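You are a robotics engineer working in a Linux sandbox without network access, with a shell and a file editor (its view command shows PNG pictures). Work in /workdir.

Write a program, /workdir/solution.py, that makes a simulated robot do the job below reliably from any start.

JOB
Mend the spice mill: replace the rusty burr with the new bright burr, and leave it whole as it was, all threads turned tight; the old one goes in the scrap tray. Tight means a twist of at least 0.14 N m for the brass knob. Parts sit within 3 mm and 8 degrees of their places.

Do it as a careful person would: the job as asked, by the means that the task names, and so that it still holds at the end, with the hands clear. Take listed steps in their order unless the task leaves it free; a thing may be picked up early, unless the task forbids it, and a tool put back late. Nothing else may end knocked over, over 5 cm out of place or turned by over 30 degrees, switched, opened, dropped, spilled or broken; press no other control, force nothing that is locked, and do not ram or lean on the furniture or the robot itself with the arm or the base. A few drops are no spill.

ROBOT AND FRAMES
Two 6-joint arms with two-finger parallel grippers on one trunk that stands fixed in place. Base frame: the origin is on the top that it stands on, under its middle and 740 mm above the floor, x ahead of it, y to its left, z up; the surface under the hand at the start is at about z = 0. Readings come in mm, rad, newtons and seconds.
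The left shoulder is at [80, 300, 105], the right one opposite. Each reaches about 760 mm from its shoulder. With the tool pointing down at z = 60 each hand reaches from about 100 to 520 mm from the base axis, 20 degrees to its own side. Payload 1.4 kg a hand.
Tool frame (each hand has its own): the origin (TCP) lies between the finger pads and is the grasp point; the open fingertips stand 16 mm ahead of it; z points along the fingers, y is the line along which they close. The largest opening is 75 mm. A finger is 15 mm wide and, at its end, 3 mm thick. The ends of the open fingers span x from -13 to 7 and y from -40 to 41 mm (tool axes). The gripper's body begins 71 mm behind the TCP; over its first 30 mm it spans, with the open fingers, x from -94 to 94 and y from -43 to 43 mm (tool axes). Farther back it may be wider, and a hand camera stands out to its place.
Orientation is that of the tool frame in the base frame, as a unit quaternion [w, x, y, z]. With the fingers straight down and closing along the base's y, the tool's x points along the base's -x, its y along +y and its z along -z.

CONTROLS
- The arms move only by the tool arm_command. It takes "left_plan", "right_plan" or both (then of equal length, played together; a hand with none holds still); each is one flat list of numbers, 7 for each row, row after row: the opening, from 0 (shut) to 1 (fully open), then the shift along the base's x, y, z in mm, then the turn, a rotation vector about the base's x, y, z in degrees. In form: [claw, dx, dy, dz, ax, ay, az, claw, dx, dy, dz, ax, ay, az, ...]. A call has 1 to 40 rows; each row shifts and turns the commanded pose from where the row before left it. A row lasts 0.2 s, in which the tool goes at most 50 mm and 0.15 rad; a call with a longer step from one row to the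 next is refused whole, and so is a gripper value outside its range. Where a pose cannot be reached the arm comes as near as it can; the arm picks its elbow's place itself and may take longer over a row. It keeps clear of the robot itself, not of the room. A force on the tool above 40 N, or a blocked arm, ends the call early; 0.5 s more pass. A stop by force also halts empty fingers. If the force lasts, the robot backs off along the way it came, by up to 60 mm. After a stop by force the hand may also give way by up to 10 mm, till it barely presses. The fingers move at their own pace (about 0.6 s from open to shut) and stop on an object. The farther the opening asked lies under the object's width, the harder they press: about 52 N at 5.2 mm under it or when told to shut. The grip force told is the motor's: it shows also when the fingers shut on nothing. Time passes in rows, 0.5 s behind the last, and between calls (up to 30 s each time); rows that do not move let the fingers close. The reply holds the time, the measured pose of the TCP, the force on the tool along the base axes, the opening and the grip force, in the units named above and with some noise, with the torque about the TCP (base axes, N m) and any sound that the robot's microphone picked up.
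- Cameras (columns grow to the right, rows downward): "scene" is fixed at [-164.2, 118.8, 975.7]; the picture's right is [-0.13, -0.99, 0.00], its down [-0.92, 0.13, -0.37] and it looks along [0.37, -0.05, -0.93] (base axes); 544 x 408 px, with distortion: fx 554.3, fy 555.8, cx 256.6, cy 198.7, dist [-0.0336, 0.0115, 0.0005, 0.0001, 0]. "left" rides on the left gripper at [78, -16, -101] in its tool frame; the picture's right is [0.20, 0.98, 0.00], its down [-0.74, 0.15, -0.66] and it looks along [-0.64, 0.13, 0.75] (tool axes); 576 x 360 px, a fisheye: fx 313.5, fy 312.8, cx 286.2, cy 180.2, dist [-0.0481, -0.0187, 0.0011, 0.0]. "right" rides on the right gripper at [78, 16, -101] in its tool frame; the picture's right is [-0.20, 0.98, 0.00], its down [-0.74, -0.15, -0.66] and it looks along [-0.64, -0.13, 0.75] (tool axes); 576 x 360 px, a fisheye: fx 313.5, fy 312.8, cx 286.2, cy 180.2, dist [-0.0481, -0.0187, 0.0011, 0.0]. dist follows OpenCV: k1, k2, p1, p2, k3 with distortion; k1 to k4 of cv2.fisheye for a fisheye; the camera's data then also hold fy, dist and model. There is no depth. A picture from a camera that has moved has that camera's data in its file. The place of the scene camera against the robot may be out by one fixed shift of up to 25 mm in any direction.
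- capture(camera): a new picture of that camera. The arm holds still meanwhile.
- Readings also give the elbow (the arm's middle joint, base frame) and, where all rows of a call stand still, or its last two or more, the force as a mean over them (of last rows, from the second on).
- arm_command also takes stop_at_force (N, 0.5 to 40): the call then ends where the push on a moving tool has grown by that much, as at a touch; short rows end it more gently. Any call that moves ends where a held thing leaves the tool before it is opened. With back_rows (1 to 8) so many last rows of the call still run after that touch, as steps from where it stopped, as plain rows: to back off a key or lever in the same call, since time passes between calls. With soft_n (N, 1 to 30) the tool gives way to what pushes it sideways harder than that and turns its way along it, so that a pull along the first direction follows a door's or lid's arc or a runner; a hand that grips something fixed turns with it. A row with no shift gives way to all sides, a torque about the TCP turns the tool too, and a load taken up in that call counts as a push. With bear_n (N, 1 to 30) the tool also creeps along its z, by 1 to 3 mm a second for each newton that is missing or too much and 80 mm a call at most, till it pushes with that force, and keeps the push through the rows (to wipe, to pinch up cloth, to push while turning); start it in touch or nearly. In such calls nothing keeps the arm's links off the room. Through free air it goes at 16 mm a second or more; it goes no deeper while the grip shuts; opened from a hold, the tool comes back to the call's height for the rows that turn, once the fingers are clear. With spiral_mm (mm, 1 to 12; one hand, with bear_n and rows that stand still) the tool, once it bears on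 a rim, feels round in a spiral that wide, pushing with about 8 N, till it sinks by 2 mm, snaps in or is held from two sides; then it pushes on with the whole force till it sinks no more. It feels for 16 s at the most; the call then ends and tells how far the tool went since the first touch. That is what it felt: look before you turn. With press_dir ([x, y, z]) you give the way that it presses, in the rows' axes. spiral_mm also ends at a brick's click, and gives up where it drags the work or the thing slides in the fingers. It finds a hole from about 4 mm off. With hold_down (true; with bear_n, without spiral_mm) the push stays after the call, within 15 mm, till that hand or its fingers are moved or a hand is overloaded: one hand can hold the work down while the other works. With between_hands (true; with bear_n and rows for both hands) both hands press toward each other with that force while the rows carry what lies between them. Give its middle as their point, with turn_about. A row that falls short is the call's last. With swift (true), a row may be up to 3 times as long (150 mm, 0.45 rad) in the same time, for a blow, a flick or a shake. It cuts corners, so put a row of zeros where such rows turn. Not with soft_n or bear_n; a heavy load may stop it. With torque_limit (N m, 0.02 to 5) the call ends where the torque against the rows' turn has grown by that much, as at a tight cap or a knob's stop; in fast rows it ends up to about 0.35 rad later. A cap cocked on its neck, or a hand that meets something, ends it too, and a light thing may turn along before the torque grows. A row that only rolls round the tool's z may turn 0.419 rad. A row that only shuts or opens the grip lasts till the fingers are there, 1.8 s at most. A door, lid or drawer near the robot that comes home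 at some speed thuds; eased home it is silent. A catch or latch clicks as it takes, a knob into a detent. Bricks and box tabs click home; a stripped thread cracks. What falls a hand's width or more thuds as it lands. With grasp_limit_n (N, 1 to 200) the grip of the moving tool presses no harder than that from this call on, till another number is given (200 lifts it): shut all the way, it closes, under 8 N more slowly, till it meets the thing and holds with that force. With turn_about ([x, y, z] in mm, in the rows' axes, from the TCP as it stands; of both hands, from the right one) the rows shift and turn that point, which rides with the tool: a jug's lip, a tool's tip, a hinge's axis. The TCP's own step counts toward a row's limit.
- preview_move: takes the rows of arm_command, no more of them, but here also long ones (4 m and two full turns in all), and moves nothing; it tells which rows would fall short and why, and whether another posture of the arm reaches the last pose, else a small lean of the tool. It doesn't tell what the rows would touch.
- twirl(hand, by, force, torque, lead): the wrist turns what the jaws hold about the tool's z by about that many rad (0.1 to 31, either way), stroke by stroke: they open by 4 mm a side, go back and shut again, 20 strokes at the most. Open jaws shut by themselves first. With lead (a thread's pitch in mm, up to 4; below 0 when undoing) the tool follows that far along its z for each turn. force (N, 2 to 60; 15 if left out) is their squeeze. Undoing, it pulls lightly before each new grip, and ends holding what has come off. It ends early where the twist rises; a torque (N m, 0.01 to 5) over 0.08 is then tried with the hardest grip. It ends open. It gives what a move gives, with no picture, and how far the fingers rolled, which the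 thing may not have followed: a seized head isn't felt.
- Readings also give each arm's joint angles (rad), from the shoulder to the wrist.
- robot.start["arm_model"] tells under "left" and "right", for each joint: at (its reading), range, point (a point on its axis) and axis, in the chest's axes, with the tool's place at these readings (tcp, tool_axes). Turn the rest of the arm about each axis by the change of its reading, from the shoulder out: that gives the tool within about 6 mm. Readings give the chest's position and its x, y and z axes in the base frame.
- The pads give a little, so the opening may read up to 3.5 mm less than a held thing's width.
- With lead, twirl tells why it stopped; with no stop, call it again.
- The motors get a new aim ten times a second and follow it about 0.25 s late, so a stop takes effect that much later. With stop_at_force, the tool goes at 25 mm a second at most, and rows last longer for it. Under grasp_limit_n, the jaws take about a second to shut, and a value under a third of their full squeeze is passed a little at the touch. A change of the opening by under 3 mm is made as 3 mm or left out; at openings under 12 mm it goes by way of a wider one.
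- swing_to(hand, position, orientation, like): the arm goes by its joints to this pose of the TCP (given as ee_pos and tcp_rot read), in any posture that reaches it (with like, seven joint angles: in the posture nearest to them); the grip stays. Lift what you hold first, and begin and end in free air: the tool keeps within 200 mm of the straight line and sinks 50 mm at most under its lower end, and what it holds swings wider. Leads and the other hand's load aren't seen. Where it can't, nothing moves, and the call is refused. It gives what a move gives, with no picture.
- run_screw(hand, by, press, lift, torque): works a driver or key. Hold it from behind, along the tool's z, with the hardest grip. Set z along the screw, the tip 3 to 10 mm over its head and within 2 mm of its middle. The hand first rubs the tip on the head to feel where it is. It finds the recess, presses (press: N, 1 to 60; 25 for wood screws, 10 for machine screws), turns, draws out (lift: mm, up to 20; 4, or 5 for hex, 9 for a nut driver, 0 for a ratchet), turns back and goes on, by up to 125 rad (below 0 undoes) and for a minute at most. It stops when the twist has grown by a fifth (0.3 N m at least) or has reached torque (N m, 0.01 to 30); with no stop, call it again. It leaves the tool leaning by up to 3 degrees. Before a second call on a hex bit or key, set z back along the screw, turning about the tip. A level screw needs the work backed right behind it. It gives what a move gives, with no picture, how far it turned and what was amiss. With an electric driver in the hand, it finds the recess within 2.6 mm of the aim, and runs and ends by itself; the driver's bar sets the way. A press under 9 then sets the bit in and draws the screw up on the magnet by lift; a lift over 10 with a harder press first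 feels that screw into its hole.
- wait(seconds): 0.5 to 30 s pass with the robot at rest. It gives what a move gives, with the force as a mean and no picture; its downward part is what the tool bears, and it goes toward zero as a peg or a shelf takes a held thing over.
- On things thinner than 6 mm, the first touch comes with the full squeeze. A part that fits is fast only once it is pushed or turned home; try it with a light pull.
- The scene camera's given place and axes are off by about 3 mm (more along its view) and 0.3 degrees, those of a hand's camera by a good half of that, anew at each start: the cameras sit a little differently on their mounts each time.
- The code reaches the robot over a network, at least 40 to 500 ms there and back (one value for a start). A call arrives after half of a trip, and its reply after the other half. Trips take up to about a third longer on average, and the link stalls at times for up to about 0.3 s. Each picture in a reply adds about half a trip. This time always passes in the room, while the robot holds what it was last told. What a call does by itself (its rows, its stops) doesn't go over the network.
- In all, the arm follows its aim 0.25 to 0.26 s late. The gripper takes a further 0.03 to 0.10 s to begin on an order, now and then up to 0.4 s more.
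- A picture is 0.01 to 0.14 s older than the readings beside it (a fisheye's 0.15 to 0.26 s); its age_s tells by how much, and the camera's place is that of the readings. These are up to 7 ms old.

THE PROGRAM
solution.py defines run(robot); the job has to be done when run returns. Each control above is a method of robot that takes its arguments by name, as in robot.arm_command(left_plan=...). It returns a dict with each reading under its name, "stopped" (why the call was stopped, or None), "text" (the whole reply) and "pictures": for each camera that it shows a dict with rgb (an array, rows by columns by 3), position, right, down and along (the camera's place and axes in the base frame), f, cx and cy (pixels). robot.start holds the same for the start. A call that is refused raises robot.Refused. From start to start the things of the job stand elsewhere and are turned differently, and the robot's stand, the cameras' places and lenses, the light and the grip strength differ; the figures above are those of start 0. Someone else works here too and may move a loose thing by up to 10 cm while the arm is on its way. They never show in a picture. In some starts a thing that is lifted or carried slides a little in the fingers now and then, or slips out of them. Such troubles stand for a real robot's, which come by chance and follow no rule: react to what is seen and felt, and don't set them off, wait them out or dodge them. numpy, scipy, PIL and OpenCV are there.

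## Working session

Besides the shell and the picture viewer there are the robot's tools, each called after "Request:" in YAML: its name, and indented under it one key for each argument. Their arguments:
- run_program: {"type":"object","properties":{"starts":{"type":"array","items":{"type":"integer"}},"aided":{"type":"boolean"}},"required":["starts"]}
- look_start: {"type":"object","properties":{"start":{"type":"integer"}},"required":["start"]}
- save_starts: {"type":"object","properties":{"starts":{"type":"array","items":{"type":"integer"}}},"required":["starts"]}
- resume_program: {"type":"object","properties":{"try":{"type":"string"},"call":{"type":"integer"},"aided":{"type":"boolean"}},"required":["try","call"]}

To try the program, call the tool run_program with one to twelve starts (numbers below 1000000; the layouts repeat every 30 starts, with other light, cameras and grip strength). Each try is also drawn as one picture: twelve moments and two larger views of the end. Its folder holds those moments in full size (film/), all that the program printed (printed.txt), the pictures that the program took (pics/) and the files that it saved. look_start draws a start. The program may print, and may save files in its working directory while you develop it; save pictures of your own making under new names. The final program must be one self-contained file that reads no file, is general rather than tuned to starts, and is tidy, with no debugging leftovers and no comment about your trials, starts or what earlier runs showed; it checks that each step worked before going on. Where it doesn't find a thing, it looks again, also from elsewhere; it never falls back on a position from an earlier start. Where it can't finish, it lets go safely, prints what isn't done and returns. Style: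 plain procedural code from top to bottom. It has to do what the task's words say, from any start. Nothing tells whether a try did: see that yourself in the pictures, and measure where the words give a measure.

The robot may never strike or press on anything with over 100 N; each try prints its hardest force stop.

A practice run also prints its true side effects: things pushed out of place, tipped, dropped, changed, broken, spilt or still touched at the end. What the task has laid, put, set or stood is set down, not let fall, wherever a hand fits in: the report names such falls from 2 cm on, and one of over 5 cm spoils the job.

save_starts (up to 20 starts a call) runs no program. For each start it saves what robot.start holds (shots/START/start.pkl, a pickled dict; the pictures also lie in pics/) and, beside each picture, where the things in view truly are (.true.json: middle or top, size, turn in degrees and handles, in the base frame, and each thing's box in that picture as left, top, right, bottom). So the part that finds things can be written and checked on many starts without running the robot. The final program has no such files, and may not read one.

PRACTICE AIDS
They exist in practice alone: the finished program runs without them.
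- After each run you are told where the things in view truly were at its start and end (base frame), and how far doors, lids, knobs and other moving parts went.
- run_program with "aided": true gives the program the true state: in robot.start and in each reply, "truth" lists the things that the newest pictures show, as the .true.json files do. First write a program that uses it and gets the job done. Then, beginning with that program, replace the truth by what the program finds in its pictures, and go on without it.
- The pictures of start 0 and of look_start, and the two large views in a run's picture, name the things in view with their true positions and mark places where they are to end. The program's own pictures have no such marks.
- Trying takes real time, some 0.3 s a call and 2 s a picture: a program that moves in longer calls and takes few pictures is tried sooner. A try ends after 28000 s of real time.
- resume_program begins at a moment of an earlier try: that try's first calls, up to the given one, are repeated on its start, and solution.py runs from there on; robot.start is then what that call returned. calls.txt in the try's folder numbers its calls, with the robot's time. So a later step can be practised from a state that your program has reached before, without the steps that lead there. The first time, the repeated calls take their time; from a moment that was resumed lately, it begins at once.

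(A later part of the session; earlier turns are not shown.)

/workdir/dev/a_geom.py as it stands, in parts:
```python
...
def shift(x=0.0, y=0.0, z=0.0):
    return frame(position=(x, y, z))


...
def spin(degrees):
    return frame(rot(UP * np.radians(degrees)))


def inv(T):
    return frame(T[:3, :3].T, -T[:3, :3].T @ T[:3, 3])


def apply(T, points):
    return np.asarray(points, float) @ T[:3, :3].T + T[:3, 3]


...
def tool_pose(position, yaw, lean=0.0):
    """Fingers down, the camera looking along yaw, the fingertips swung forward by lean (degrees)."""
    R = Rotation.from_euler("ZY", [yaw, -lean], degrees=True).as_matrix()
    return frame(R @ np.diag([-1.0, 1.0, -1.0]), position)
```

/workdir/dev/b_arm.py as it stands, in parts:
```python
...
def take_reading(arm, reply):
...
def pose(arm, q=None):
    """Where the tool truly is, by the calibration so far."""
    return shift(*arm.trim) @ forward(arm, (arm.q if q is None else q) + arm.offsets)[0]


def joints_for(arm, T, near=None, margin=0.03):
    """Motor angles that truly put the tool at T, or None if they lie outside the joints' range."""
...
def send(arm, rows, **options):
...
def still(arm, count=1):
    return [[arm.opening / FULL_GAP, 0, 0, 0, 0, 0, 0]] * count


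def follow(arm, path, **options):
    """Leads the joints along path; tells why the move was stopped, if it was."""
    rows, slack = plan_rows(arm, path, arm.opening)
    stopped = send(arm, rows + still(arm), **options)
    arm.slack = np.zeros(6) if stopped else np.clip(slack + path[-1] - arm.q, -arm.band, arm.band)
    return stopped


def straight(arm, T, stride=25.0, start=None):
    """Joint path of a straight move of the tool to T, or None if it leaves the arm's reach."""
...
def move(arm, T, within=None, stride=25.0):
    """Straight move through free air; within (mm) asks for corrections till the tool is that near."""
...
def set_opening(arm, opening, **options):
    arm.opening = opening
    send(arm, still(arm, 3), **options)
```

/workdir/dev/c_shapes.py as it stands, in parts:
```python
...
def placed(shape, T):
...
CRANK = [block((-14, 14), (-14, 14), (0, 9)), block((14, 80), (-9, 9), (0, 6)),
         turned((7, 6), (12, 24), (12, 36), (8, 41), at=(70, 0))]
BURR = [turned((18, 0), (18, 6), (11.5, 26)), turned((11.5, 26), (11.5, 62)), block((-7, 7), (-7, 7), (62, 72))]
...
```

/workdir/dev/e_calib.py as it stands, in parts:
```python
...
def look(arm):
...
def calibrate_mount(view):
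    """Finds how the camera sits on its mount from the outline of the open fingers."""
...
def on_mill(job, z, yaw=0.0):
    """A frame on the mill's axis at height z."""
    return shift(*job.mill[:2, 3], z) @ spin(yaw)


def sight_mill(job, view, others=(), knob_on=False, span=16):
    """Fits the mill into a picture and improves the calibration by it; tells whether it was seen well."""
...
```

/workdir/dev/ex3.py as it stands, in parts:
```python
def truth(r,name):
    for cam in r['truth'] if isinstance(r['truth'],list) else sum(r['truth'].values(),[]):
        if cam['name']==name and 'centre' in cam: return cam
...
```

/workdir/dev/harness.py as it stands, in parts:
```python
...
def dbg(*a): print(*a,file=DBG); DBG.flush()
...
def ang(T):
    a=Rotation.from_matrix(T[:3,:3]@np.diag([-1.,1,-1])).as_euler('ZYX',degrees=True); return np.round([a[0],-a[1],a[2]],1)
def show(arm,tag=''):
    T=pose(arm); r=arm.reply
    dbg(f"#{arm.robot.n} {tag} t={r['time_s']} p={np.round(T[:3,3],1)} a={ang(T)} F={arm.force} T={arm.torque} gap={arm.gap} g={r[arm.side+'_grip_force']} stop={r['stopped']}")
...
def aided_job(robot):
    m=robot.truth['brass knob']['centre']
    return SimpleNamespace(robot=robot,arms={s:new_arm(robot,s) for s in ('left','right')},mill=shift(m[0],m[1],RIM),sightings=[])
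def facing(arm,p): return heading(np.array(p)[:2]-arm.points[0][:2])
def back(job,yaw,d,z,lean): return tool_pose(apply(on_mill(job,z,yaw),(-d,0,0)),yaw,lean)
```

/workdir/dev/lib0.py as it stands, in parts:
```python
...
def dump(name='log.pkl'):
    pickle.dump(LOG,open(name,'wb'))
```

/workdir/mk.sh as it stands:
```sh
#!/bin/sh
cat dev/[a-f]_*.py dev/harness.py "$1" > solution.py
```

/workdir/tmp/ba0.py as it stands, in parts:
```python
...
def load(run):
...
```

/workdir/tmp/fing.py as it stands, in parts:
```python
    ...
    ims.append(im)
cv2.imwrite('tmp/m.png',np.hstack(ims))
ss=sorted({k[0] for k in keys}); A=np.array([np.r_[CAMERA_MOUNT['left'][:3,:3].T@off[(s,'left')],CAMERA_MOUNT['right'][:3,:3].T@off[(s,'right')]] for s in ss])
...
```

View /workdir/runs/009_start4/film.png

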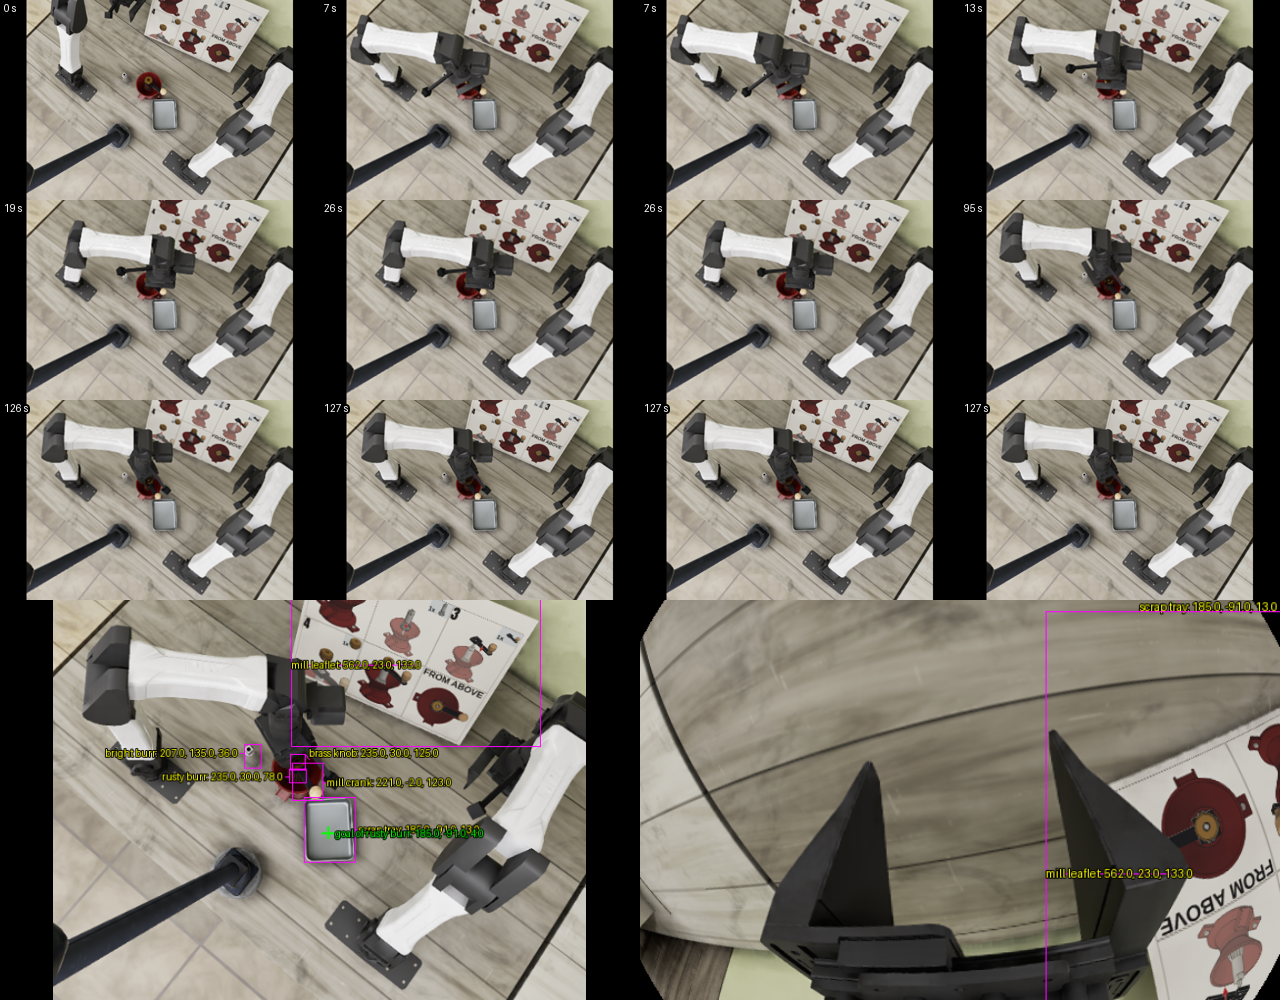

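```bash
cd /workdir && cat >> dev/harness.py <<'E'
def tr(robot,*names): return ' '.join(f"{n.split()[-1] if 'burr' not in n else n}:{robot.truth[n]['centre']} y{robot.truth[n]['yaw']} t{robot.truth[n]['tilt']}" for n in names)
def arc(arm,T,degrees,rise=0.,axis=None,step=7.):
    n=int(abs(degrees)/step)+1; q=arm.q; path=[]
    for k in range(1,n+1):
        q=joints_for(arm,axis@shift(z=rise*k/n)@spin(degrees*k/n)@inv(axis)@T,q,0); path.append(q)
    return path
E
cat > dev/ex7.py <<'E'
def main(robot):
    job=aided_job(robot); arm=job.arms['left']; az=facing(arm,job.mill[:3,3])
    cr=lambda: placed(CRANK,on_mill(job,104,-90))
    move(arm,tool_pose((280,240,180),az/2,15)); v=look(arm); calibrate_mount(v)
    for dy,d,z,l in ((0,90,180,15),(30,50,180,10),(-30,50,180,10),(0,25,165,2)):
        move(arm,back(job,az+dy,d,z,l)); v=look(arm); ok=sight_mill(job,v,cr(),True,30)
    set_opening(arm,42); y0=az-80
    move(arm,back(job,y0,0,155,0),1); v=look(arm); ok=sight_mill(job,v,cr(),True); dbg(ok,arm.trim); show(arm)
    move(arm,back(job,y0,0,133,0),1); v=look(arm); ok=sight_mill(job,v,cr(),True); dbg(ok,arm.trim); show(arm)
    move(arm,back(job,y0,0,133,0),1); show(arm)
    set_opening(arm,0,grasp_limit_n=30); show(arm,'grip')
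    for k in range(10):
        send(arm,[[0,0,0,0,0,0,1]]+still(arm,3)); show(arm,f'turn {k+1}')
    z=133
    for s in range(8):
        T=pose(arm); y=ang(T)[0]
        follow(arm,arc(arm,back(job,y,0,z,0),az+80-y,.5,on_mill(job,0))); show(arm,'stroke'); v=look(arm); dbg(tr(robot,'brass knob','mill crank'))
        z0=pose(arm)[2,3]
        follow(arm,straight(arm,shift(z=5)@pose(arm),2)); show(arm,'pull')
        if pose(arm)[2,3]-z0>3.5: break
        follow(arm,straight(arm,shift(z=-1)@pose(arm),2)); show(arm,'relax')
        set_opening(arm,42); show(arm,'open')
        z=robot.truth['brass knob']['centre'][2]+9
        follow(arm,arc(arm,back(job,az+80,0,z,0),-160,0,on_mill(job,0))); show(arm,'back')
        move(arm,back(job,y0,0,z,0),1); set_opening(arm,0); show(arm,'grip')
    look(arm); dbg(tr(robot,'brass knob','mill crank'))
E
./mk.sh dev/ex7.py
```

```text
(no output)
```

Request:
run_program:
  starts: [4]
  aided: true

```text
start 4: the program ran to its end; ended at 217 s after 109 calls; force stops 0; side effects: sm knob is still touched; picture: runs/010_start4/film.png
truly, at the start (base frame, mm): bright burr middle [207.0, 135.0, 36.0], turned -97.0 degrees; mill crank middle [235.0, -5.0, 123.0], turned -90.0 degrees; brass knob middle [235.0, 30.0, 124.0], turned -90.0 degrees; rusty burr middle [235.0, 30.0, 78.0], turned -90.0 degrees; scrap tray top [185.0, -91.0, 4.0], turned -140.0 degrees; mill leaflet middle [562.0, 23.0, 133.0], turned -78.0 degrees; scrap tray middle [185.0, -91.0, 13.0], turned -140.0 degrees
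truly, at the end (base frame, mm): bright burr middle [207.0, 135.0, 36.0], turned -97.0 degrees; mill crank middle [235.0, -5.0, 123.0], turned -90.0 degrees; brass knob middle [235.0, 30.0, 129.0], turned 104.0 degrees; rusty burr middle [235.0, 30.0, 78.0], turned -90.0 degrees; scrap tray top [185.0, -91.0, 4.0], turned -140.0 degrees; scrap tray middle [185.0, -91.0, 13.0], turned -140.0 degrees; mill leaflet middle [562.0, 23.0, 133.0], turned -78.0 degrees
```

```bash
cd /workdir && cat runs/010_start4/dbg.txt | cut -c1-220 | sed 's/ stop=None//'
```

```text
True [-1.46 -0.74 -0.82]
#14  t=19.9 p=[229.3  24.7 152.3] a=[-137.2    0.    -0. ] F=[ 1.1 -5.3  0.9] T=[-0.04  0.02  0.04] gap=42.0 g=0.0
True [-1.13 -0.31 -0.33]
#18  t=24.6 p=[233.2  26.7 132.1] a=[-136.8   -0.     0. ] F=[-1.9  2.9 -2.2] T=[-0.04  0.   -0.06] gap=42.0 g=0.0
#23  t=33.2 p=[231.8  24.4 133. ] a=[-137.5   -0.1   -0. ] F=[ 1.1 -1.3  2. ] T=[ 0.03 -0.02  0.07] gap=42.0 g=0.1
#24 grip t=35.0 p=[232.1  23.9 132.9] a=[-137.6   -0.     0.2] F=[ 1.  -1.5  2.9] T=[0.03 0.06 0.17] gap=28.6 g=29.3
#25 turn 1 t=36.4 p=[232.2  24.  132.9] a=[-137.5   -0.2    0.1] F=[ 0.5 -0.8  3.6] T=[-0.02  0.08  0.04] gap=28.6 g=28.7
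#26 turn 2 t=37.9 p=[232.6  24.3 132.8] a=[-137.2   -0.2    0.1] F=[-0.1 -0.2  2.6] T=[ 0.06  0.09 -0.03] gap=28.6 g=28.5
#27 turn 3 t=39.3 p=[232.5  24.3 132.8] a=[-136.9   -0.1    0.1] F=[-0.7  1.   1.4] T=[ 0.07  0.05 -0.14] gap=28.6 g=28.1
#28 turn 4 t=40.7 p=[232.9  24.5 132.8] a=[-136.7   -0.2    0.1] F=[1.  1.3 1.7] T=[ 0.08  0.11 -0.25] gap=28.6 g=29.1
#29 turn 5 t=42.2 p=[232.7  24.5 132.7] a=[-136.3   -0.     0.2] F=[0.4 1.8 0.7] T=[ 0.13  0.1  -0.3 ] gap=28.6 g=28.9
#30 turn 6 t=43.6 p=[232.6  24.9 132.7] a=[-135.1   -0.2    0.2] F=[-0.4  5.1 -0.3] T=[-0.13  0.07 -0.31] gap=28.6 g=28.7
#31 turn 7 t=45.0 p=[233.2  25.1 132.8] a=[-134.4   -0.2    0.2] F=[-1.   3.3 -1. ] T=[ 0.08  0.18 -0.31] gap=28.6 g=28.8
#32 turn 8 t=46.5 p=[232.8  25.2 132.8] a=[-133.1   -0.2    0.2] F=[-1.   5.4  0.5] T=[-0.06  0.11 -0.34] gap=28.6 g=28.4
#33 turn 9 t=47.9 p=[232.7  25.2 132.8] a=[-132.3   -0.3    0.2] F=[-1.3  4.8  0.3] T=[-0.03  0.09 -0.31] gap=28.6 g=28.7
#34 turn 10 t=49.3 p=[232.7  25.2 132.8] a=[-131.4   -0.3    0.4] F=[-1.4  4.7 -0.1] T=[-0.08  0.15 -0.31] gap=28.6 g=29.0
#35 stroke t=55.0 p=[229.9  23.  132.8] a=[25.8 -1.1 -0.4] F=[ 2.7 -1.3  2.7] T=[-0.33 -0.1  -0.13] gap=28.6 g=28.8
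knob:[235.0, 30.0, 125.0] y71.0 t0 crank:[235.0, -5.0, 123.0] y-90.0 t4
#37 pull t=56.6 p=[229.5  23.5 132.9] a=[26.7 -1.1 -0. ] F=[ 0.4  0.7 -3.1] T=[-0.28 -0.25 -0.11] gap=28.6 g=28.8
#38 relax t=57.7 p=[229.8  23.  132.7] a=[27.1 -1.  -0.3] F=[ 3.8 -4.4  4.8] T=[ 0.13  0.02 -0.11] gap=28.6 g=29.4
#39 open t=59.6 p=[228.9  23.  132.5] a=[27.  -1.2 -0.2] F=[-0.5  0.  -0.5] T=[0.03 0.   0.  ] gap=41.7 g=0.1
#40 back t=65.2 p=[235.3  24.8 134.7] a=[-134.6   -0.5   -1.5] F=[ 2.6 -4.2  2.7] T=[0.04 0.03 0.05] gap=41.7 g=0.0
#43 grip t=70.3 p=[232.8  24.4 134.7] a=[-137.1    0.1    0.1] F=[ 2.8 -5.6  1.3] T=[ 0.17  0.18 -0.07] gap=29.4 g=28.7
#44 stroke t=75.8 p=[229.5  23.5 133.6] a=[21.7  0.1  0.7] F=[ 1.1 -2.1  1.8] T=[-0.41 -0.11 -0.11] gap=29.4 g=28.6
knob:[235.0, 30.0, 126.0] y-130.0 t0 crank:[235.0, -5.0, 123.0] y-90.0 t4
#46 pull t=77.5 p=[228.9  24.8 134.2] a=[22.6  0.1  1.2] F=[ -4.9   3.3 -11.2] T=[-0.33 -0.02 -0.12] gap=29.4 g=28.8
#47 relax t=78.5 p=[229.7  24.  133.6] a=[22.8  0.   1. ] F=[-1.2 -1.2 -0.7] T=[-0.23  0.   -0.1 ] gap=29.4 g=28.9
#48 open t=79.9 p=[231.4  25.4 133.4] a=[23.   0.8  1.3] F=[-0.3 -1.  -1.7] T=[-0.04  0.01 -0.08] gap=42.6 g=0.1
#49 back t=85.6 p=[235.2  24.4 138.6] a=[-136.1    0.5   -1.6] F=[ 2.3 -2.5  1. ] T=[ 0.03 -0.03  0.07] gap=42.6 g=0.0
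#52 grip t=90.7 p=[233.1  24.4 134.2] a=[-136.9    0.3    0.3] F=[ 2.4 -3.3  0.9] T=[ 0.06  0.12 -0.08] gap=29.1 g=28.2
#53 stroke t=96.2 p=[230.6  24.2 133.6] a=[21.8  0.1  1.1] F=[ 1.9 -2.7  1.2] T=[-0.37 -0.12 -0.11] gap=29.1 g=28.4
knob:[235.0, 30.0, 126.0] y31.0 t0 crank:[235.0, -5.0, 123.0] y-90.0 t4
#55 pull t=97.8 p=[230.1  25.  134. ] a=[22.5 -0.1  1.6] F=[ -4.8   3.6 -11.6] T=[-0.3  -0.1  -0.11] gap=29.1 g=27.7
#56 relax t=98.8 p=[230.5  24.3 133.7] a=[22.6  0.   1.3] F=[-0.5 -1.6  0.1] T=[-0.1  -0.1  -0.11] gap=29.1 g=28.0
#57 open t=100.3 p=[232.2  25.3 133.4] a=[22.9  0.4  1.4] F=[-0.1 -1.1 -0.4] T=[-0.04  0.02  0.  ] gap=42.3 g=0.0
#58 back t=106.0 p=[234.2  24.9 139.4] a=[-136.6    0.5   -1.4] F=[ 2.  -3.8  1.8] T=[0.05 0.02 0.06] gap=42.3 g=0.1
#62 grip t=112.8 p=[233.   24.9 134.4] a=[-137.3   -0.1   -0. ] F=[-1.7  3.3 -0.3] T=[-0.01 -0.07  0.05] gap=28.8 g=28.5
#63 stroke t=118.5 p=[230.2  23.6 134.1] a=[21.6 -0.6  2.1] F=[ 1.7 -1.5  0.4] T=[-0.59 -0.18 -0.05] gap=28.8 g=28.4
knob:[235.0, 30.0, 127.0] y-172.0 t0 crank:[235.0, -5.0, 123.0] y-90.0 t4
#65 pull t=120.1 p=[229.8  24.5 134.4] a=[22.6 -0.7  2.5] F=[ -5.    2.1 -11.8] T=[-0.49 -0.16 -0.1 ] gap=28.8 g=28.8
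#66 relax t=121.2 p=[230.2  23.7 134.1] a=[22.7 -0.5  2.4] F=[-0.5 -2.6  0.3] T=[-0.27 -0.08 -0.08] gap=28.8 g=28.6
#67 open t=122.6 p=[230.5  24.  134.2] a=[22.8 -0.5  2.4] F=[-0.8 -1.8 -1.7] T=[ 0.    0.   -0.09] gap=42.0 g=0.1
#68 back t=128.2 p=[233.1  22.5 140.9] a=[-136.2    1.1   -2.1] F=[ 3.4 -4.6  3.1] T=[ 0.08 -0.03  0.08] gap=42.0 g=0.1
#71 grip t=133.6 p=[232.4  24.1 135.5] a=[-137.     0.3    0.4] F=[ 3.  -3.9  2. ] T=[ 0.02  0.11 -0.01] gap=29.4 g=28.3
#72 stroke t=139.0 p=[230.3  24.1 134.5] a=[21.6 -0.6  1.2] F=[-0.4 -4.2  0.3] T=[-0.39 -0.13 -0.12] gap=29.4 g=29.0
knob:[235.0, 30.0, 127.0] y-14.0 t0 crank:[235.0, -5.0, 123.0] y-90.0 t4
#74 pull t=140.7 p=[229.5  25.2 134.9] a=[22.4 -0.7  1.7] F=[ -6.3   2.  -11.8] T=[-0.27 -0.06 -0.08] gap=29.4 g=28.6
#75 relax t=141.8 p=[230.   24.  134.8] a=[22.4 -0.7  1.5] F=[-0.1 -4.  -0.5] T=[-0.25 -0.05 -0.08] gap=29.4 g=28.3
#76 open t=143.2 p=[233.   26.3 134.2] a=[23.1  0.1  1.8] F=[ 0.4 -1.4 -1. ] T=[-0.04  0.03 -0.09] gap=42.3 g=0.1
#77 back t=148.9 p=[231.   23.1 140.8] a=[-136.7    0.6   -2. ] F=[ 3.7 -5.   3.9] T=[0.04 0.01 0.08] gap=42.3 g=0.1
#80 grip t=154.0 p=[233.3  24.6 136.7] a=[-136.9    0.     0. ] F=[ 4.1 -4.6  1.7] T=[ 0.18  0.24 -0.05] gap=29.4 g=28.5
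#81 stroke t=159.4 p=[229.7  23.6 136.3] a=[21.6 -0.6  1.3] F=[ 1.3 -2.7  1.2] T=[-0.44 -0.19 -0.1 ] gap=29.4 g=29.2
knob:[235.0, 30.0, 128.0] y145.0 t0 crank:[235.0, -5.0, 123.0] y-90.0 t4
#83 pull t=161.1 p=[229.   24.7 136.7] a=[22.3 -0.8  1.8] F=[ -6.2   4.6 -12.3] T=[-0.37 -0.15 -0.12] gap=29.4 g=29.1
#84 relax t=162.1 p=[229.4  23.8 136.3] a=[22.4 -0.8  1.6] F=[-2.5 -1.   0. ] T=[-0.21 -0.14 -0.09] gap=29.4 g=28.6
#85 open t=163.6 p=[233.2  26.1 135.4] a=[23.1  0.1  1.9] F=[-1.1  0.3 -2.1] T=[-0.02  0.01 -0.08] gap=41.4 g=0.1
#86 back t=169.2 p=[233.   22.4 141.1] a=[-136.4    0.6   -1.9] F=[ 3.8 -4.9  3.7] T=[0.05 0.02 0.06] gap=41.4 g=0.0
#90 grip t=176.0 p=[232.3  23.6 137.4] a=[-137.6   -0.     0.2] F=[-0.1  0.1  0.8] T=[-0.01  0.15  0.08] gap=28.8 g=28.9
#91 stroke t=181.6 p=[230.   23.5 137. ] a=[21.6 -0.9  1.4] F=[ 1.6 -1.   0.5] T=[-0.56 -0.23 -0.07] gap=28.8 g=28.9
knob:[235.0, 30.0, 128.0] y-54.0 t0 crank:[235.0, -5.0, 123.0] y-90.0 t4
#93 pull t=183.3 p=[229.4  24.5 137.4] a=[22.6 -1.   2. ] F=[ -5.1   4.1 -12.8] T=[-0.47 -0.17 -0.13] gap=28.8 g=29.2
#94 relax t=184.3 p=[230.3  23.7 137.1] a=[22.6 -1.   1.6] F=[-2.1  0.6 -3. ] T=[-0.22 -0.16 -0.11] gap=28.8 g=29.4
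#95 open t=185.8 p=[230.5  23.3 137.2] a=[23.3 -1.   1.8] F=[-1.8  0.6 -0.8] T=[-0.04  0.03 -0.05] gap=42.0 g=0.0
#96 back t=191.4 p=[236.6  23.1 141. ] a=[-136.8    0.    -1.8] F=[ 3.3 -4.2  2.5] T=[0.08 0.06 0.06] gap=42.0 g=0.1
#99 grip t=196.6 p=[233.   24.2 137.7] a=[-137.1    0.3   -0.1] F=[ 2.2 -5.   3.3] T=[ 0.08  0.15 -0.03] gap=29.4 g=28.2
#100 stroke t=202.0 p=[230.6  23.9 136.5] a=[21.7 -0.7  1.4] F=[ 1.4 -3.   2. ] T=[-0.35 -0.03 -0.1 ] gap=29.1 g=27.8
knob:[235.0, 30.0, 129.0] y103.0 t0 crank:[235.0, -5.0, 123.0] y-90.0 t4
#102 pull t=203.7 p=[229.7  25.1 136.6] a=[22.3 -0.7  1.8] F=[ -6.3   4.3 -11.9] T=[-0.31 -0.08 -0.11] gap=29.1 g=27.8
#103 relax t=204.7 p=[230.5  24.5 136.5] a=[22.4 -0.7  1.7] F=[-2.8 -1.3  0.9] T=[-0.21 -0.06 -0.08] gap=29.1 g=27.8
#104 open t=206.2 p=[234.8  27.6 135.9] a=[23.1  0.1  1.9] F=[-1.4  0.  -1.6] T=[-0.04  0.03 -0.03] gap=42.3 g=0.0
#105 back t=211.8 p=[232.1  22.1 142.8] a=[-136.8    0.2   -1.9] F=[ 3.5 -4.3  3.1] T=[0.06 0.02 0.07] gap=42.3 g=0.0
#108 grip t=217.1 p=[232.9  24.2 138.5] a=[-136.9    0.2    0.4] F=[ 2.1 -1.8  0.5] T=[ 0.06  0.06 -0.07] gap=29.4 g=28.9
knob:[235.0, 30.0, 129.0] y104.0 t0 crank:[235.0, -5.0, 123.0] y-90.0 t4
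```

```bash
cd /workdir && cat >> dev/harness.py <<'E'
def jmove(arm,T):
    q=joints_for(arm,T)
    if q is None: q=joints_for(arm,T,np.array([arm.q[0],0,1.7,1.2,1.56,0]))
    n=int(np.abs(q-arm.q).max()/.09)+1
    follow(arm,[arm.q+(q-arm.q)*k/n for k in range(1,n+1)])
def save(job,name):
    arms={s:{k:v for k,v in vars(a).items() if k not in('robot','reply')} for s,a in job.arms.items()}
    j={k:v for k,v in vars(job).items() if k not in('robot','arms','sightings')}
    pickle.dump((arms,j,[(s[0].side,*s[1:]) for s in job.sightings]),open(name+'.pkl','wb')); dbg('saved',name,'at call',job.robot.n)
def restore(robot,path):
    arms,j,si=pickle.load(open(path,'rb')); job=SimpleNamespace(robot=robot,arms={s:SimpleNamespace(robot=robot,**a) for s,a in arms.items()},**j)
    job.sightings=[(job.arms[s[0]],*s[1:]) for s in si]
    for a in job.arms.values(): take_reading(a,robot.start)
    return job
VIEWS=[]
def keep(arm,tag,job):
    v=look(arm); VIEWS.append(dict(tag=tag,side=arm.side,pic=v.lens,tool=v.tool,mount=arm.mount,gap=arm.gap,mill=job.mill,truth=dict(arm.robot.truth),other=[(pose(a),a.gap) for a in job.arms.values() if a is not arm][0])); pickle.dump(VIEWS,open('views.pkl','wb')); return v
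E
cat > dev/ex8.py <<'E'
def main(robot):
    job=aided_job(robot); arm=job.arms['left']; eye=job.arms['right']; az=facing(arm,job.mill[:3,3]); ez=facing(eye,job.mill[:3,3])
    M0=job.mill.copy()
    def where(name): return apply(job.mill@inv(M0),robot.truth[name]['centre'])
    cr=lambda: placed(CRANK,on_mill(job,104,-90))
    for a,z in ((eye,ez),(arm,az)):
        move(a,tool_pose((280,240*np.sign(-z),180),z/2,15)); v=look(a); calibrate_mount(v)
        for dy,d,zz,l in ((0,90,180,15),(30,50,180,10),(-30,50,180,10)):
            move(a,back(job,z+dy,d,zz,l)); v=keep(a,'cal',job); ok=sight_mill(job,v,cr(),True,30)
        if a is eye: move(eye,back(job,40,150,150,35))
    set_opening(arm,42); y0=az-80
    move(arm,back(job,y0,0,155,0),1); v=look(arm); ok=sight_mill(job,v,cr(),True)
    z=133
    for s in range(30):
        move(arm,back(job,y0,0,z,0),1.5); set_opening(arm,0,grasp_limit_n=30)
        T=pose(arm); y=ang(T)[0]; path=arc(arm,back(job,y,0,z,0),az+80-y,.5,on_mill(job,0))
        follow(arm,path+straight(arm,shift(z=5)@pose(arm,path[-1]),2,path[-1])); show(arm,'stroke'); look(arm); dbg(tr(robot,'brass knob'))
        if pose(arm)[2,3]-T[2,3]>3.5: break
        follow(arm,straight(arm,shift(z=-1)@pose(arm),2))
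        set_opening(arm,42)
        z=robot.truth['brass knob']['centre'][2]+9
        follow(arm,arc(arm,back(job,az+80,0,z,0),-160,0,on_mill(job,0)))
    move(arm,back(job,az+80,0,155,0)); keep(arm,'knob held',job); keep(eye,'knob held',job)
    move(arm,back(job,az,0,155,0)); keep(arm,'knob held',job); keep(eye,'knob held',job); save(job,'s1')
    P=np.array([340,200,0.]); y=facing(arm,P)
    move(arm,back(job,az,20,175,10)); keep(arm,'knob held',job)
    jmove(arm,tool_pose(P+[0,0,130],y,10)); move(arm,tool_pose(P+[0,0,40],y,0)); keep(arm,'knob held',job)
    for z in (24,20,16,12): follow(arm,straight(arm,tool_pose(P+[0,0,z],y,0),3)); show(arm,f'down {z}')
    follow(arm,straight(arm,shift(z=.5)@pose(arm))); set_opening(arm,45); keep(arm,'knob down',job)
    move(arm,tool_pose(P+[0,0,60],y,0)); keep(arm,'knob down',job); move(arm,tool_pose(P+[0,0,140],y,10)); keep(arm,'knob down',job); dbg(tr(robot,'brass knob'))
    jmove(arm,back(job,az,40,175,10)); keep(arm,'no knob',job)
    for d,z,l in ((20,160,0),(70,150,30)):
        move(arm,back(job,-90,d,z,l)); keep(arm,'no knob',job)
    move(arm,back(job,-90,0,150,0),1); v=keep(arm,'no knob',job); sight_mill(job,v,cr()); move(arm,back(job,-90,0,121,0),1); keep(arm,'no knob',job); keep(eye,'no knob',job)
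    set_opening(arm,0); show(arm,'crank grip'); keep(arm,'crank held',job)
    move(arm,back(job,-90,0,155,0),stride=5); show(arm); keep(arm,'crank held',job); keep(eye,'crank held',job); dbg(tr(robot,'mill crank','rusty burr')); save(job,'s2')
    P=np.array([330,300,0.]); y=-40
    move(arm,back(job,-90,20,175,10)); jmove(arm,tool_pose(P+[0,0,130],y,10)); move(arm,tool_pose(P+[0,0,40],y,0)); keep(arm,'crank held',job)
    for z in (22,18,14,10): follow(arm,straight(arm,tool_pose(P+[0,0,z],y,0),3)); show(arm,f'down {z}')
    follow(arm,straight(arm,shift(z=.5)@pose(arm))); set_opening(arm,45); keep(arm,'crank down',job)
    move(arm,tool_pose(P+[0,0,60],y,0)); keep(arm,'crank down',job);  move(arm,tool_pose(P+[0,0,70],y+60,10)); keep(arm,'crank down',job); move(arm,tool_pose(P+[0,0,140],y,10)); keep(arm,'crank down',job); dbg(tr(robot,'mill crank'))
    jmove(arm,back(job,az,40,175,20)); keep(arm,'no crank',job)
    move(arm,back(job,az,0,150,25),1); v=keep(arm,'no crank',job); sight_mill(job,v,placed(BURR,on_mill(job,42)))
    move(arm,back(job,az,-5,104,25),1); keep(arm,'no crank',job); keep(eye,'no crank',job)
    set_opening(arm,0); show(arm,'burr grip'); keep(arm,'rusty held',job)
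    for z in (130,160,185,205):
        move(arm,back(job,az,-5,z,25),stride=8); show(arm); keep(arm,'rusty held',job); keep(eye,'rusty held',job)
    dbg(tr(robot,'rusty burr')); save(job,'s3')
    move(eye,tool_pose((280,-280,180),10,15))
    P=where('scrap tray')*[1,1,0]; y=facing(arm,P)
    move(arm,tool_pose(P+[0,0,205],y,25)); keep(arm,'rusty held',job); move(arm,tool_pose(P+[0,0,90],y,25)); keep(arm,'rusty held',job)
    for z in (72,68,64,60): follow(arm,straight(arm,tool_pose(P+[0,0,z],y,25),3)); show(arm,f'down {z}')
    follow(arm,straight(arm,shift(z=.5)@pose(arm))); set_opening(arm,55); move(arm,tool_pose(P+[0,0,120],y,25)); keep(arm,'rusty down',job); move(arm,tool_pose(P+[0,0,200],y,25)); dbg(tr(robot,'rusty burr'))
    jmove(arm,back(job,az,40,180,15)); keep(arm,'shaft',job); move(arm,back(job,az,70,160,35)); keep(arm,'shaft',job);  move(arm,back(job,az,10,160,5)); keep(arm,'shaft',job)
    P=where('bright burr')*[1,1,0]; y=facing(arm,P); move(arm,back(job,az,40,180,15)); jmove(arm,tool_pose(P+[0,0,170],y,15))
    for z,l in ((130,5),(105,25),(62,25)):
        move(arm,tool_pose(P+[0,0,z],y,l)@shift(-4),1); keep(arm,'bright',job)
    set_opening(arm,0); show(arm,'grip'); keep(arm,'bright held',job); move(arm,tool_pose(P+[0,0,205],y,25)); keep(arm,'bright held',job); dbg(tr(robot,'bright burr'))
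    move(eye,back(job,40,150,150,35))
    move(arm,back(job,az,-4,205,25),1); keep(arm,'bright held',job); keep(eye,'bright held',job); dbg(tr(robot,'bright burr')); save(job,'s4')
E
./mk.sh dev/ex8.py
```

```text
(no output)
```

Request:
run_program:
  starts: [4]
  aided: true

```text
start 4: the program ran to its end; ended at 480 s after 268 calls; force stops 0; side effects: none; picture: runs/011_start4/film.png
truly, at the start (base frame, mm): bright burr middle [207.0, 135.0, 36.0], turned -97.0 degrees; mill crank middle [235.0, -5.0, 123.0], turned -90.0 degrees; brass knob middle [235.0, 30.0, 124.0], turned -90.0 degrees; rusty burr middle [235.0, 30.0, 78.0], turned -90.0 degrees; scrap tray top [185.0, -91.0, 4.0], turned -140.0 degrees; mill leaflet middle [562.0, 23.0, 133.0], turned -78.0 degrees; scrap tray middle [185.0, -91.0, 13.0], turned -140.0 degrees
truly, at the end (base frame, mm): bright burr middle [281.0, 134.0, 13.0], turned 73.0 degrees; mill crank middle [358.0, 279.0, 21.0], turned -40.0 degrees; brass knob middle [342.0, 203.0, 10.0], turned -162.0 degrees; rusty burr middle [185.0, -82.0, 40.0], turned -99.0 degrees; scrap tray top [185.0, -91.0, 4.0], turned -140.0 degrees; scrap tray middle [185.0, -91.0, 13.0], turned -140.0 degrees; mill leaflet middle [562.0, 23.0, 133.0], turned -78.0 degrees
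Traceback (most recent call last):
  File "solution.py", line 584, in run
    try: main(tap)
         ~~~~^^^^^
  File "solution.py", line 677, in main
    set_opening(arm,0); show(arm,'grip'); keep(arm,'bright held',job); move(arm,tool_pose(P+[0,0,205],y,25)); keep(arm,'bright held',job); dbg(tr(robot,'bright burr'))
                                                                       ~~~~^^^^^^^^^^^^^^^^^^^^^^^^^^^^^^^^^
  File "solution.py", line 230, in move
    raise Trouble(f"the {arm.side} arm was stopped on its way")
<run_path>.Trouble: the left arm was stopped on its way
```

```bash
cd /workdir; cat runs/011_start4/dbg.txt | cut -c1-220 | sed 's/ stop=None//' | tail -n +17
```

```text
#87 stroke t=193.9 p=[230.3  27.4 137.5] a=[21.9 -0.8  2.4] F=[-2.9  2.4 -9.8] T=[-0.42 -0.06 -0.09] gap=29.4 g=28.9
knob:[235.0, 30.0, 129.0] y-103.0 t0
#95 stroke t=213.7 p=[232.1  27.8 137.9] a=[22.3  0.5  1.6] F=[-1.5  2.7 -8.4] T=[-0.42 -0.1  -0.12] gap=29.4 g=28.3
knob:[235.0, 30.0, 130.0] y57.0 t0
#103 stroke t=233.0 p=[231.8  27.6 138.3] a=[21.9 -0.2  2.7] F=[ -5.3   3.9 -11.3] T=[-0.5  -0.19 -0.09] gap=28.8 g=29.4
knob:[235.0, 30.0, 131.0] y-144.0 t0
#110 stroke t=251.1 p=[230.9  27.9 138. ] a=[22.5  0.1  2. ] F=[ -4.4   3.4 -10.9] T=[-0.35  0.01 -0.1 ] gap=29.1 g=28.2
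knob:[235.0, 30.0, 131.0] y14.0 t0
#119 stroke t=272.3 p=[229.6  26.9 138.8] a=[22.3 -1.4  2.4] F=[ -3.7   2.8 -10. ] T=[-0.42 -0.14 -0.09] gap=29.4 g=29.5
knob:[235.0, 30.0, 132.0] y172.0 t0
#127 stroke t=292.0 p=[231.9  27.6 143. ] a=[23.1  0.3  1.6] F=[-2.8  1.  -4.1] T=[-0.07 -0.06 -0.05] gap=29.1 g=28.8
knob:[236.0, 30.0, 135.0] y-27.0 t1
#134 stroke t=309.9 p=[232.5  28.1 140.8] a=[22.   0.2  1.8] F=[-1.2 -1.1 -3.3] T=[-0.09  0.04 -0.04] gap=29.1 g=30.3
knob:[235.0, 30.0, 132.0] y76.0 t0
#141 stroke t=327.8 p=[231.6  28.8 146.8] a=[22.8  0.8  1.5] F=[-2.8  1.9 -4. ] T=[-0.07  0.01 -0.06] gap=29.4 g=27.6
knob:[236.0, 32.0, 138.0] y-123.0 t2
saved s1 at call 148
#154 down 24 t=341.4 p=[337.2 200.3  24.6] a=[-20.1   0.2   0.1] F=[ 0.8 -0.2  2.4] T=[-0.01  0.07  0.04] gap=29.1 g=27.2
#155 down 20 t=342.6 p=[337.7 200.5  17.3] a=[-19.6  -0.5  -0.1] F=[-4.5  0.9 -1. ] T=[ 0.05  0.04 -0.08] gap=29.1 g=26.6
#156 down 16 t=343.7 p=[338.1 200.5  16.1] a=[-19.6  -0.7   0.1] F=[-2.8 -0.7  3.3] T=[-0.01  0.01 -0.05] gap=29.1 g=27.3
#157 down 12 t=344.9 p=[338.  200.2  15.6] a=[-19.7  -0.7  -0.1] F=[-2.1  0.5  7. ] T=[-0.05 -0.09  0.05] gap=29.1 g=26.8
knob:[342.0, 203.0, 10.0] y-162.0 t0
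#179 crank grip t=369.5 p=[233.1  26.7 118.8] a=[-89.9  -0.6   0.2] F=[ 2.2 -4.7  2.6] T=[ 0.02  0.07 -0.02] gap=27.7 g=28.1
#181  t=372.2 p=[232.8  28.4 156.6] a=[-90.3   0.1  -0.3] F=[-2.7  4.3 -4.8] T=[ 0.03 -0.08  0.03] gap=27.7 g=28.5
crank:[234.0, -5.0, 161.0] y-90.0 t4 rusty burr:[236.0, 30.0, 78.0] y-90.0 t0
saved s2 at call 183
#188 down 22 t=381.1 p=[327.2 299.5  20.2] a=[-40.2  -0.4  -0.5] F=[-1.3 -0.8  3.3] T=[-0.06 -0.11  0.08] gap=27.7 g=28.5
#189 down 18 t=382.3 p=[326.9 300.1  18.9] a=[-39.8  -0.5  -0.3] F=[-0.2 -1.   4.2] T=[-0.11 -0.08 -0.12] gap=27.7 g=28.3
#190 down 14 t=383.5 p=[328.8 300.2  13.7] a=[-40.2  -0.    0.1] F=[ 0.5 -2.3  6.6] T=[0.02 0.04 0.08] gap=27.7 g=28.5
#191 down 10 t=384.8 p=[328.8 299.8  13.4] a=[-39.9   0.1  -0.1] F=[-0.9 -1.7  9.9] T=[ 0.1   0.05 -0.08] gap=27.7 g=28.4
crank:[358.0, 279.0, 21.0] y-40.0 t0
#216 burr grip t=418.9 p=[235.7  22.4 104.1] a=[-56.7  25.1  -0.7] F=[-0.5  0.5  0.5] T=[-0.05 -0.08  0.06] gap=20.4 g=28.1
#218  t=420.8 p=[235.2  22.2 126.5] a=[-57.2  24.8  -0.2] F=[-0.3  0.4 -6.2] T=[-0.17  0.03  0.01] gap=20.4 g=27.5
#221  t=423.1 p=[235.9  23.  159. ] a=[-56.8  25.   -0.1] F=[-1.2  3.2 -6.8] T=[-0.11 -0.01 -0.05] gap=20.2 g=27.1
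#224  t=425.2 p=[236.1  25.6 188.1] a=[-57.1  24.8   0.5] F=[-1.7  3.6 -6.2] T=[-0.12  0.02  0.04] gap=20.2 g=26.7
#227  t=427.1 p=[235.6  25.9 208.8] a=[-57.1  24.4   0.3] F=[-1.3  4.2 -6.5] T=[-0.03 -0.06  0.04] gap=20.2 g=27.0
rusty burr:[235.0, 34.0, 183.0] y-85.0 t1
saved s3 at call 229
#235 down 72 t=437.4 p=[181.7 -92.   68.5] a=[-72.9  24.6   0.1] F=[ 1.8 -4.7 -0.7] T=[ 0.08 -0.03  0.09] gap=20.2 g=26.5
#236 down 68 t=438.5 p=[182.7 -92.5  68.1] a=[-72.7  25.3   0.1] F=[ 1.6 -5.9  1.7] T=[0.13 0.04 0.02] gap=20.2 g=26.5
#237 down 64 t=439.7 p=[181.9 -92.9  67.7] a=[-72.8  25.3   0. ] F=[-0.2 -1.3  4.7] T=[0.12 0.06 0.02] gap=20.2 g=27.0
#238 down 60 t=441.1 p=[182.5 -95.   67.7] a=[-72.8  25.8  -0.1] F=[ 0.1 -0.6  8.7] T=[ 0.22 -0.03 -0.02] gap=20.2 g=26.2
rusty burr:[185.0, -82.0, 40.0] y-99.0 t0
#266 grip t=477.6 p=[209.1 130.   63.6] a=[-48.2  25.   -0.4] F=[-1.7  0.1  0.7] T=[ 0.01 -0.08 -0.01] gap=20.2 g=28.3
Traceback (most recent call last):
  File "solution.py", line 584, in run
    try: main(tap)
         ~~~~^^^^^
  File "solution.py", line 677, in main
    set_opening(arm,0); show(arm,'grip'); keep(arm,'bright held',job); move(arm,tool_pose(P+[0,0,205],y,25)); keep(arm,'bright held',job); dbg(tr(robot,'bright burr'))
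                                                                       ~~~~^^^^^^^^^^^^^^^^^^^^^^^^^^^^^^^^^
  File "solution.py", line 230, in move
    raise Trouble(f"the {arm.side} arm was stopped on its way")
<run_path>.Trouble: the left arm was stopped on its way
```

```bash
cd /workdir && cat > tmp/v1.py <<'E'
import pickle,sys,cv2,numpy as np
st,L=pickle.load(open('runs/011_start4/log.pkl','rb'))
for n,kw,r in L[-3:]: print(n,len(kw.get('left_plan',[]))//7,r['stopped'],[l for l in r['text'].split('\n') if not l.startswith(('right','chest'))])
V=pickle.load(open('runs/011_start4/views.pkl','rb'))
print([(i,v['tag'],v['side'][0]) for i,v in enumerate(V)])
E
python3 tmp/v1.py; cat > tmp/vm.py <<'E'
import pickle,sys,cv2,numpy as np
# vm.py run cols scale gamma crop idx...
V=pickle.load(open(sys.argv[1]+'/views.pkl','rb')); cols=int(sys.argv[2]); sc=float(sys.argv[3]); g=float(sys.argv[4]); c=[int(x) for x in sys.argv[5].split(',')]
ims=[]
for i in map(int,sys.argv[6:]):
    im=cv2.resize((255*(V[i]['pic']['rgb'][c[1]:c[3],c[0]:c[2],::-1]/255)**g).astype(np.uint8),None,fx=sc,fy=sc,interpolation=cv2.INTER_CUBIC)
    cv2.putText(im,f"{i} {V[i]['tag']} {V[i]['side'][0]}",(3,14),0,.5,(0,255,255)); ims.append(im)
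while len(ims)%cols: ims.append(np.zeros_like(ims[0]))
cv2.imwrite('tmp/m.png',np.vstack([np.hstack(ims[i:i+cols]) for i in range(0,len(ims),cols)]))
E
```

```text
arm_command 3 None ['time_s: 477.6', 'left_ee_pos: [214.7, 128.4, 67.2]', 'left_tcp_rot: [0.209, 0.407, 0.885, -0.084]', 'left_ft_force: [-1.7, 0.1, 0.7]', 'left_mean force: [-1.31, 0.66, -0.29]', 'left_wrist_torque: [0.01, -0.08, -0.01]', 'left_finger_gap: 20.2', 'left_grip_force: 28.3', 'left_joint angles: [0.852, -0.4, 0.0, 2.395, 0.695, 1.588, -0.014]', 'left_elbow: [5.0, 362.0, 347.9]', "left joints allow a turn about the tool's z of: [2.269, -2.269]"]
capture 0 None ['taken']
arm_command 7 stopped in row 6 (left hand): the held thing left the tool; the commanded pose is now the measured one ['time_s: 480.4', 'left_ee_pos: [211.4, 130.0, 198.8]', 'left_tcp_rot: [0.214, 0.418, 0.879, -0.082]', 'left_ft_force: [-0.3, -0.1, 0.7]', 'left_wrist_torque: [-0.03, -0.01, -0.02]', 'left_finger_gap: 0.0', 'left_grip_force: 18.7', 'left_joint angles: [0.867, -0.382, 0.0, 1.855, 1.206, 1.597, -0.024]', 'left_elbow: [9.0, 360.0, 350.1]', "left joints allow a turn about the tool's z of: [2.094, -2.269]", 'stopped in row 6 (left hand): the held thing left the tool; the commanded pose is now the measured one']
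[(0, 'cal', 'r'), (1, 'cal', 'r'), (2, 'cal', 'r'), (3, 'cal', 'l'), (4, 'cal', 'l'), (5, 'cal', 'l'), (6, 'knob held', 'l'), (7, 'knob held', 'r'), (8, 'knob held', 'l'), (9, 'knob held', 'r'), (10, 'knob held', 'l'), (11, 'knob held', 'l'), (12, 'knob down', 'l'), (13, 'knob down', 'l'), (14, 'knob down', 'l'), (15, 'no knob', 'l'), (16, 'no knob', 'l'), (17, 'no knob', 'l'), (18, 'no knob', 'l'), (19, 'no knob', 'l'), (20, 'no knob', 'r'), (21, 'crank held', 'l'), (22, 'crank held', 'l'), (23, 'crank held', 'r'), (24, 'crank held', 'l'), (25, 'crank down', 'l'), (26, 'crank down', 'l'), (27, 'crank down', 'l'), (28, 'crank down', 'l'), (29, 'no crank', 'l'), (30, 'no crank', 'l'), (31, 'no crank', 'l'), (32, 'no crank', 'r'), (33, 'rusty held', 'l'), (34, 'rusty held', 'l'), (35, 'rusty held', 'r'), (36, 'rusty held', 'l'), (37, 'rusty held', 'r'), (38, 'rusty held', 'l'), (39, 'rusty held', 'r'), (40, 'rusty held', 'l'), (41, 'rusty held', 'r'), (42, 'rusty held', 'l'), (43, 'rusty held', 'l'), (44, 'rusty down', 'l'), (45, 'shaft', 'l'), (46, 'shaft', 'l'), (47, 'shaft', 'l'), (48, 'bright', 'l'), (49, 'bright', 'l'), (50, 'bright', 'l'), (51, 'bright held', 'l')]
```

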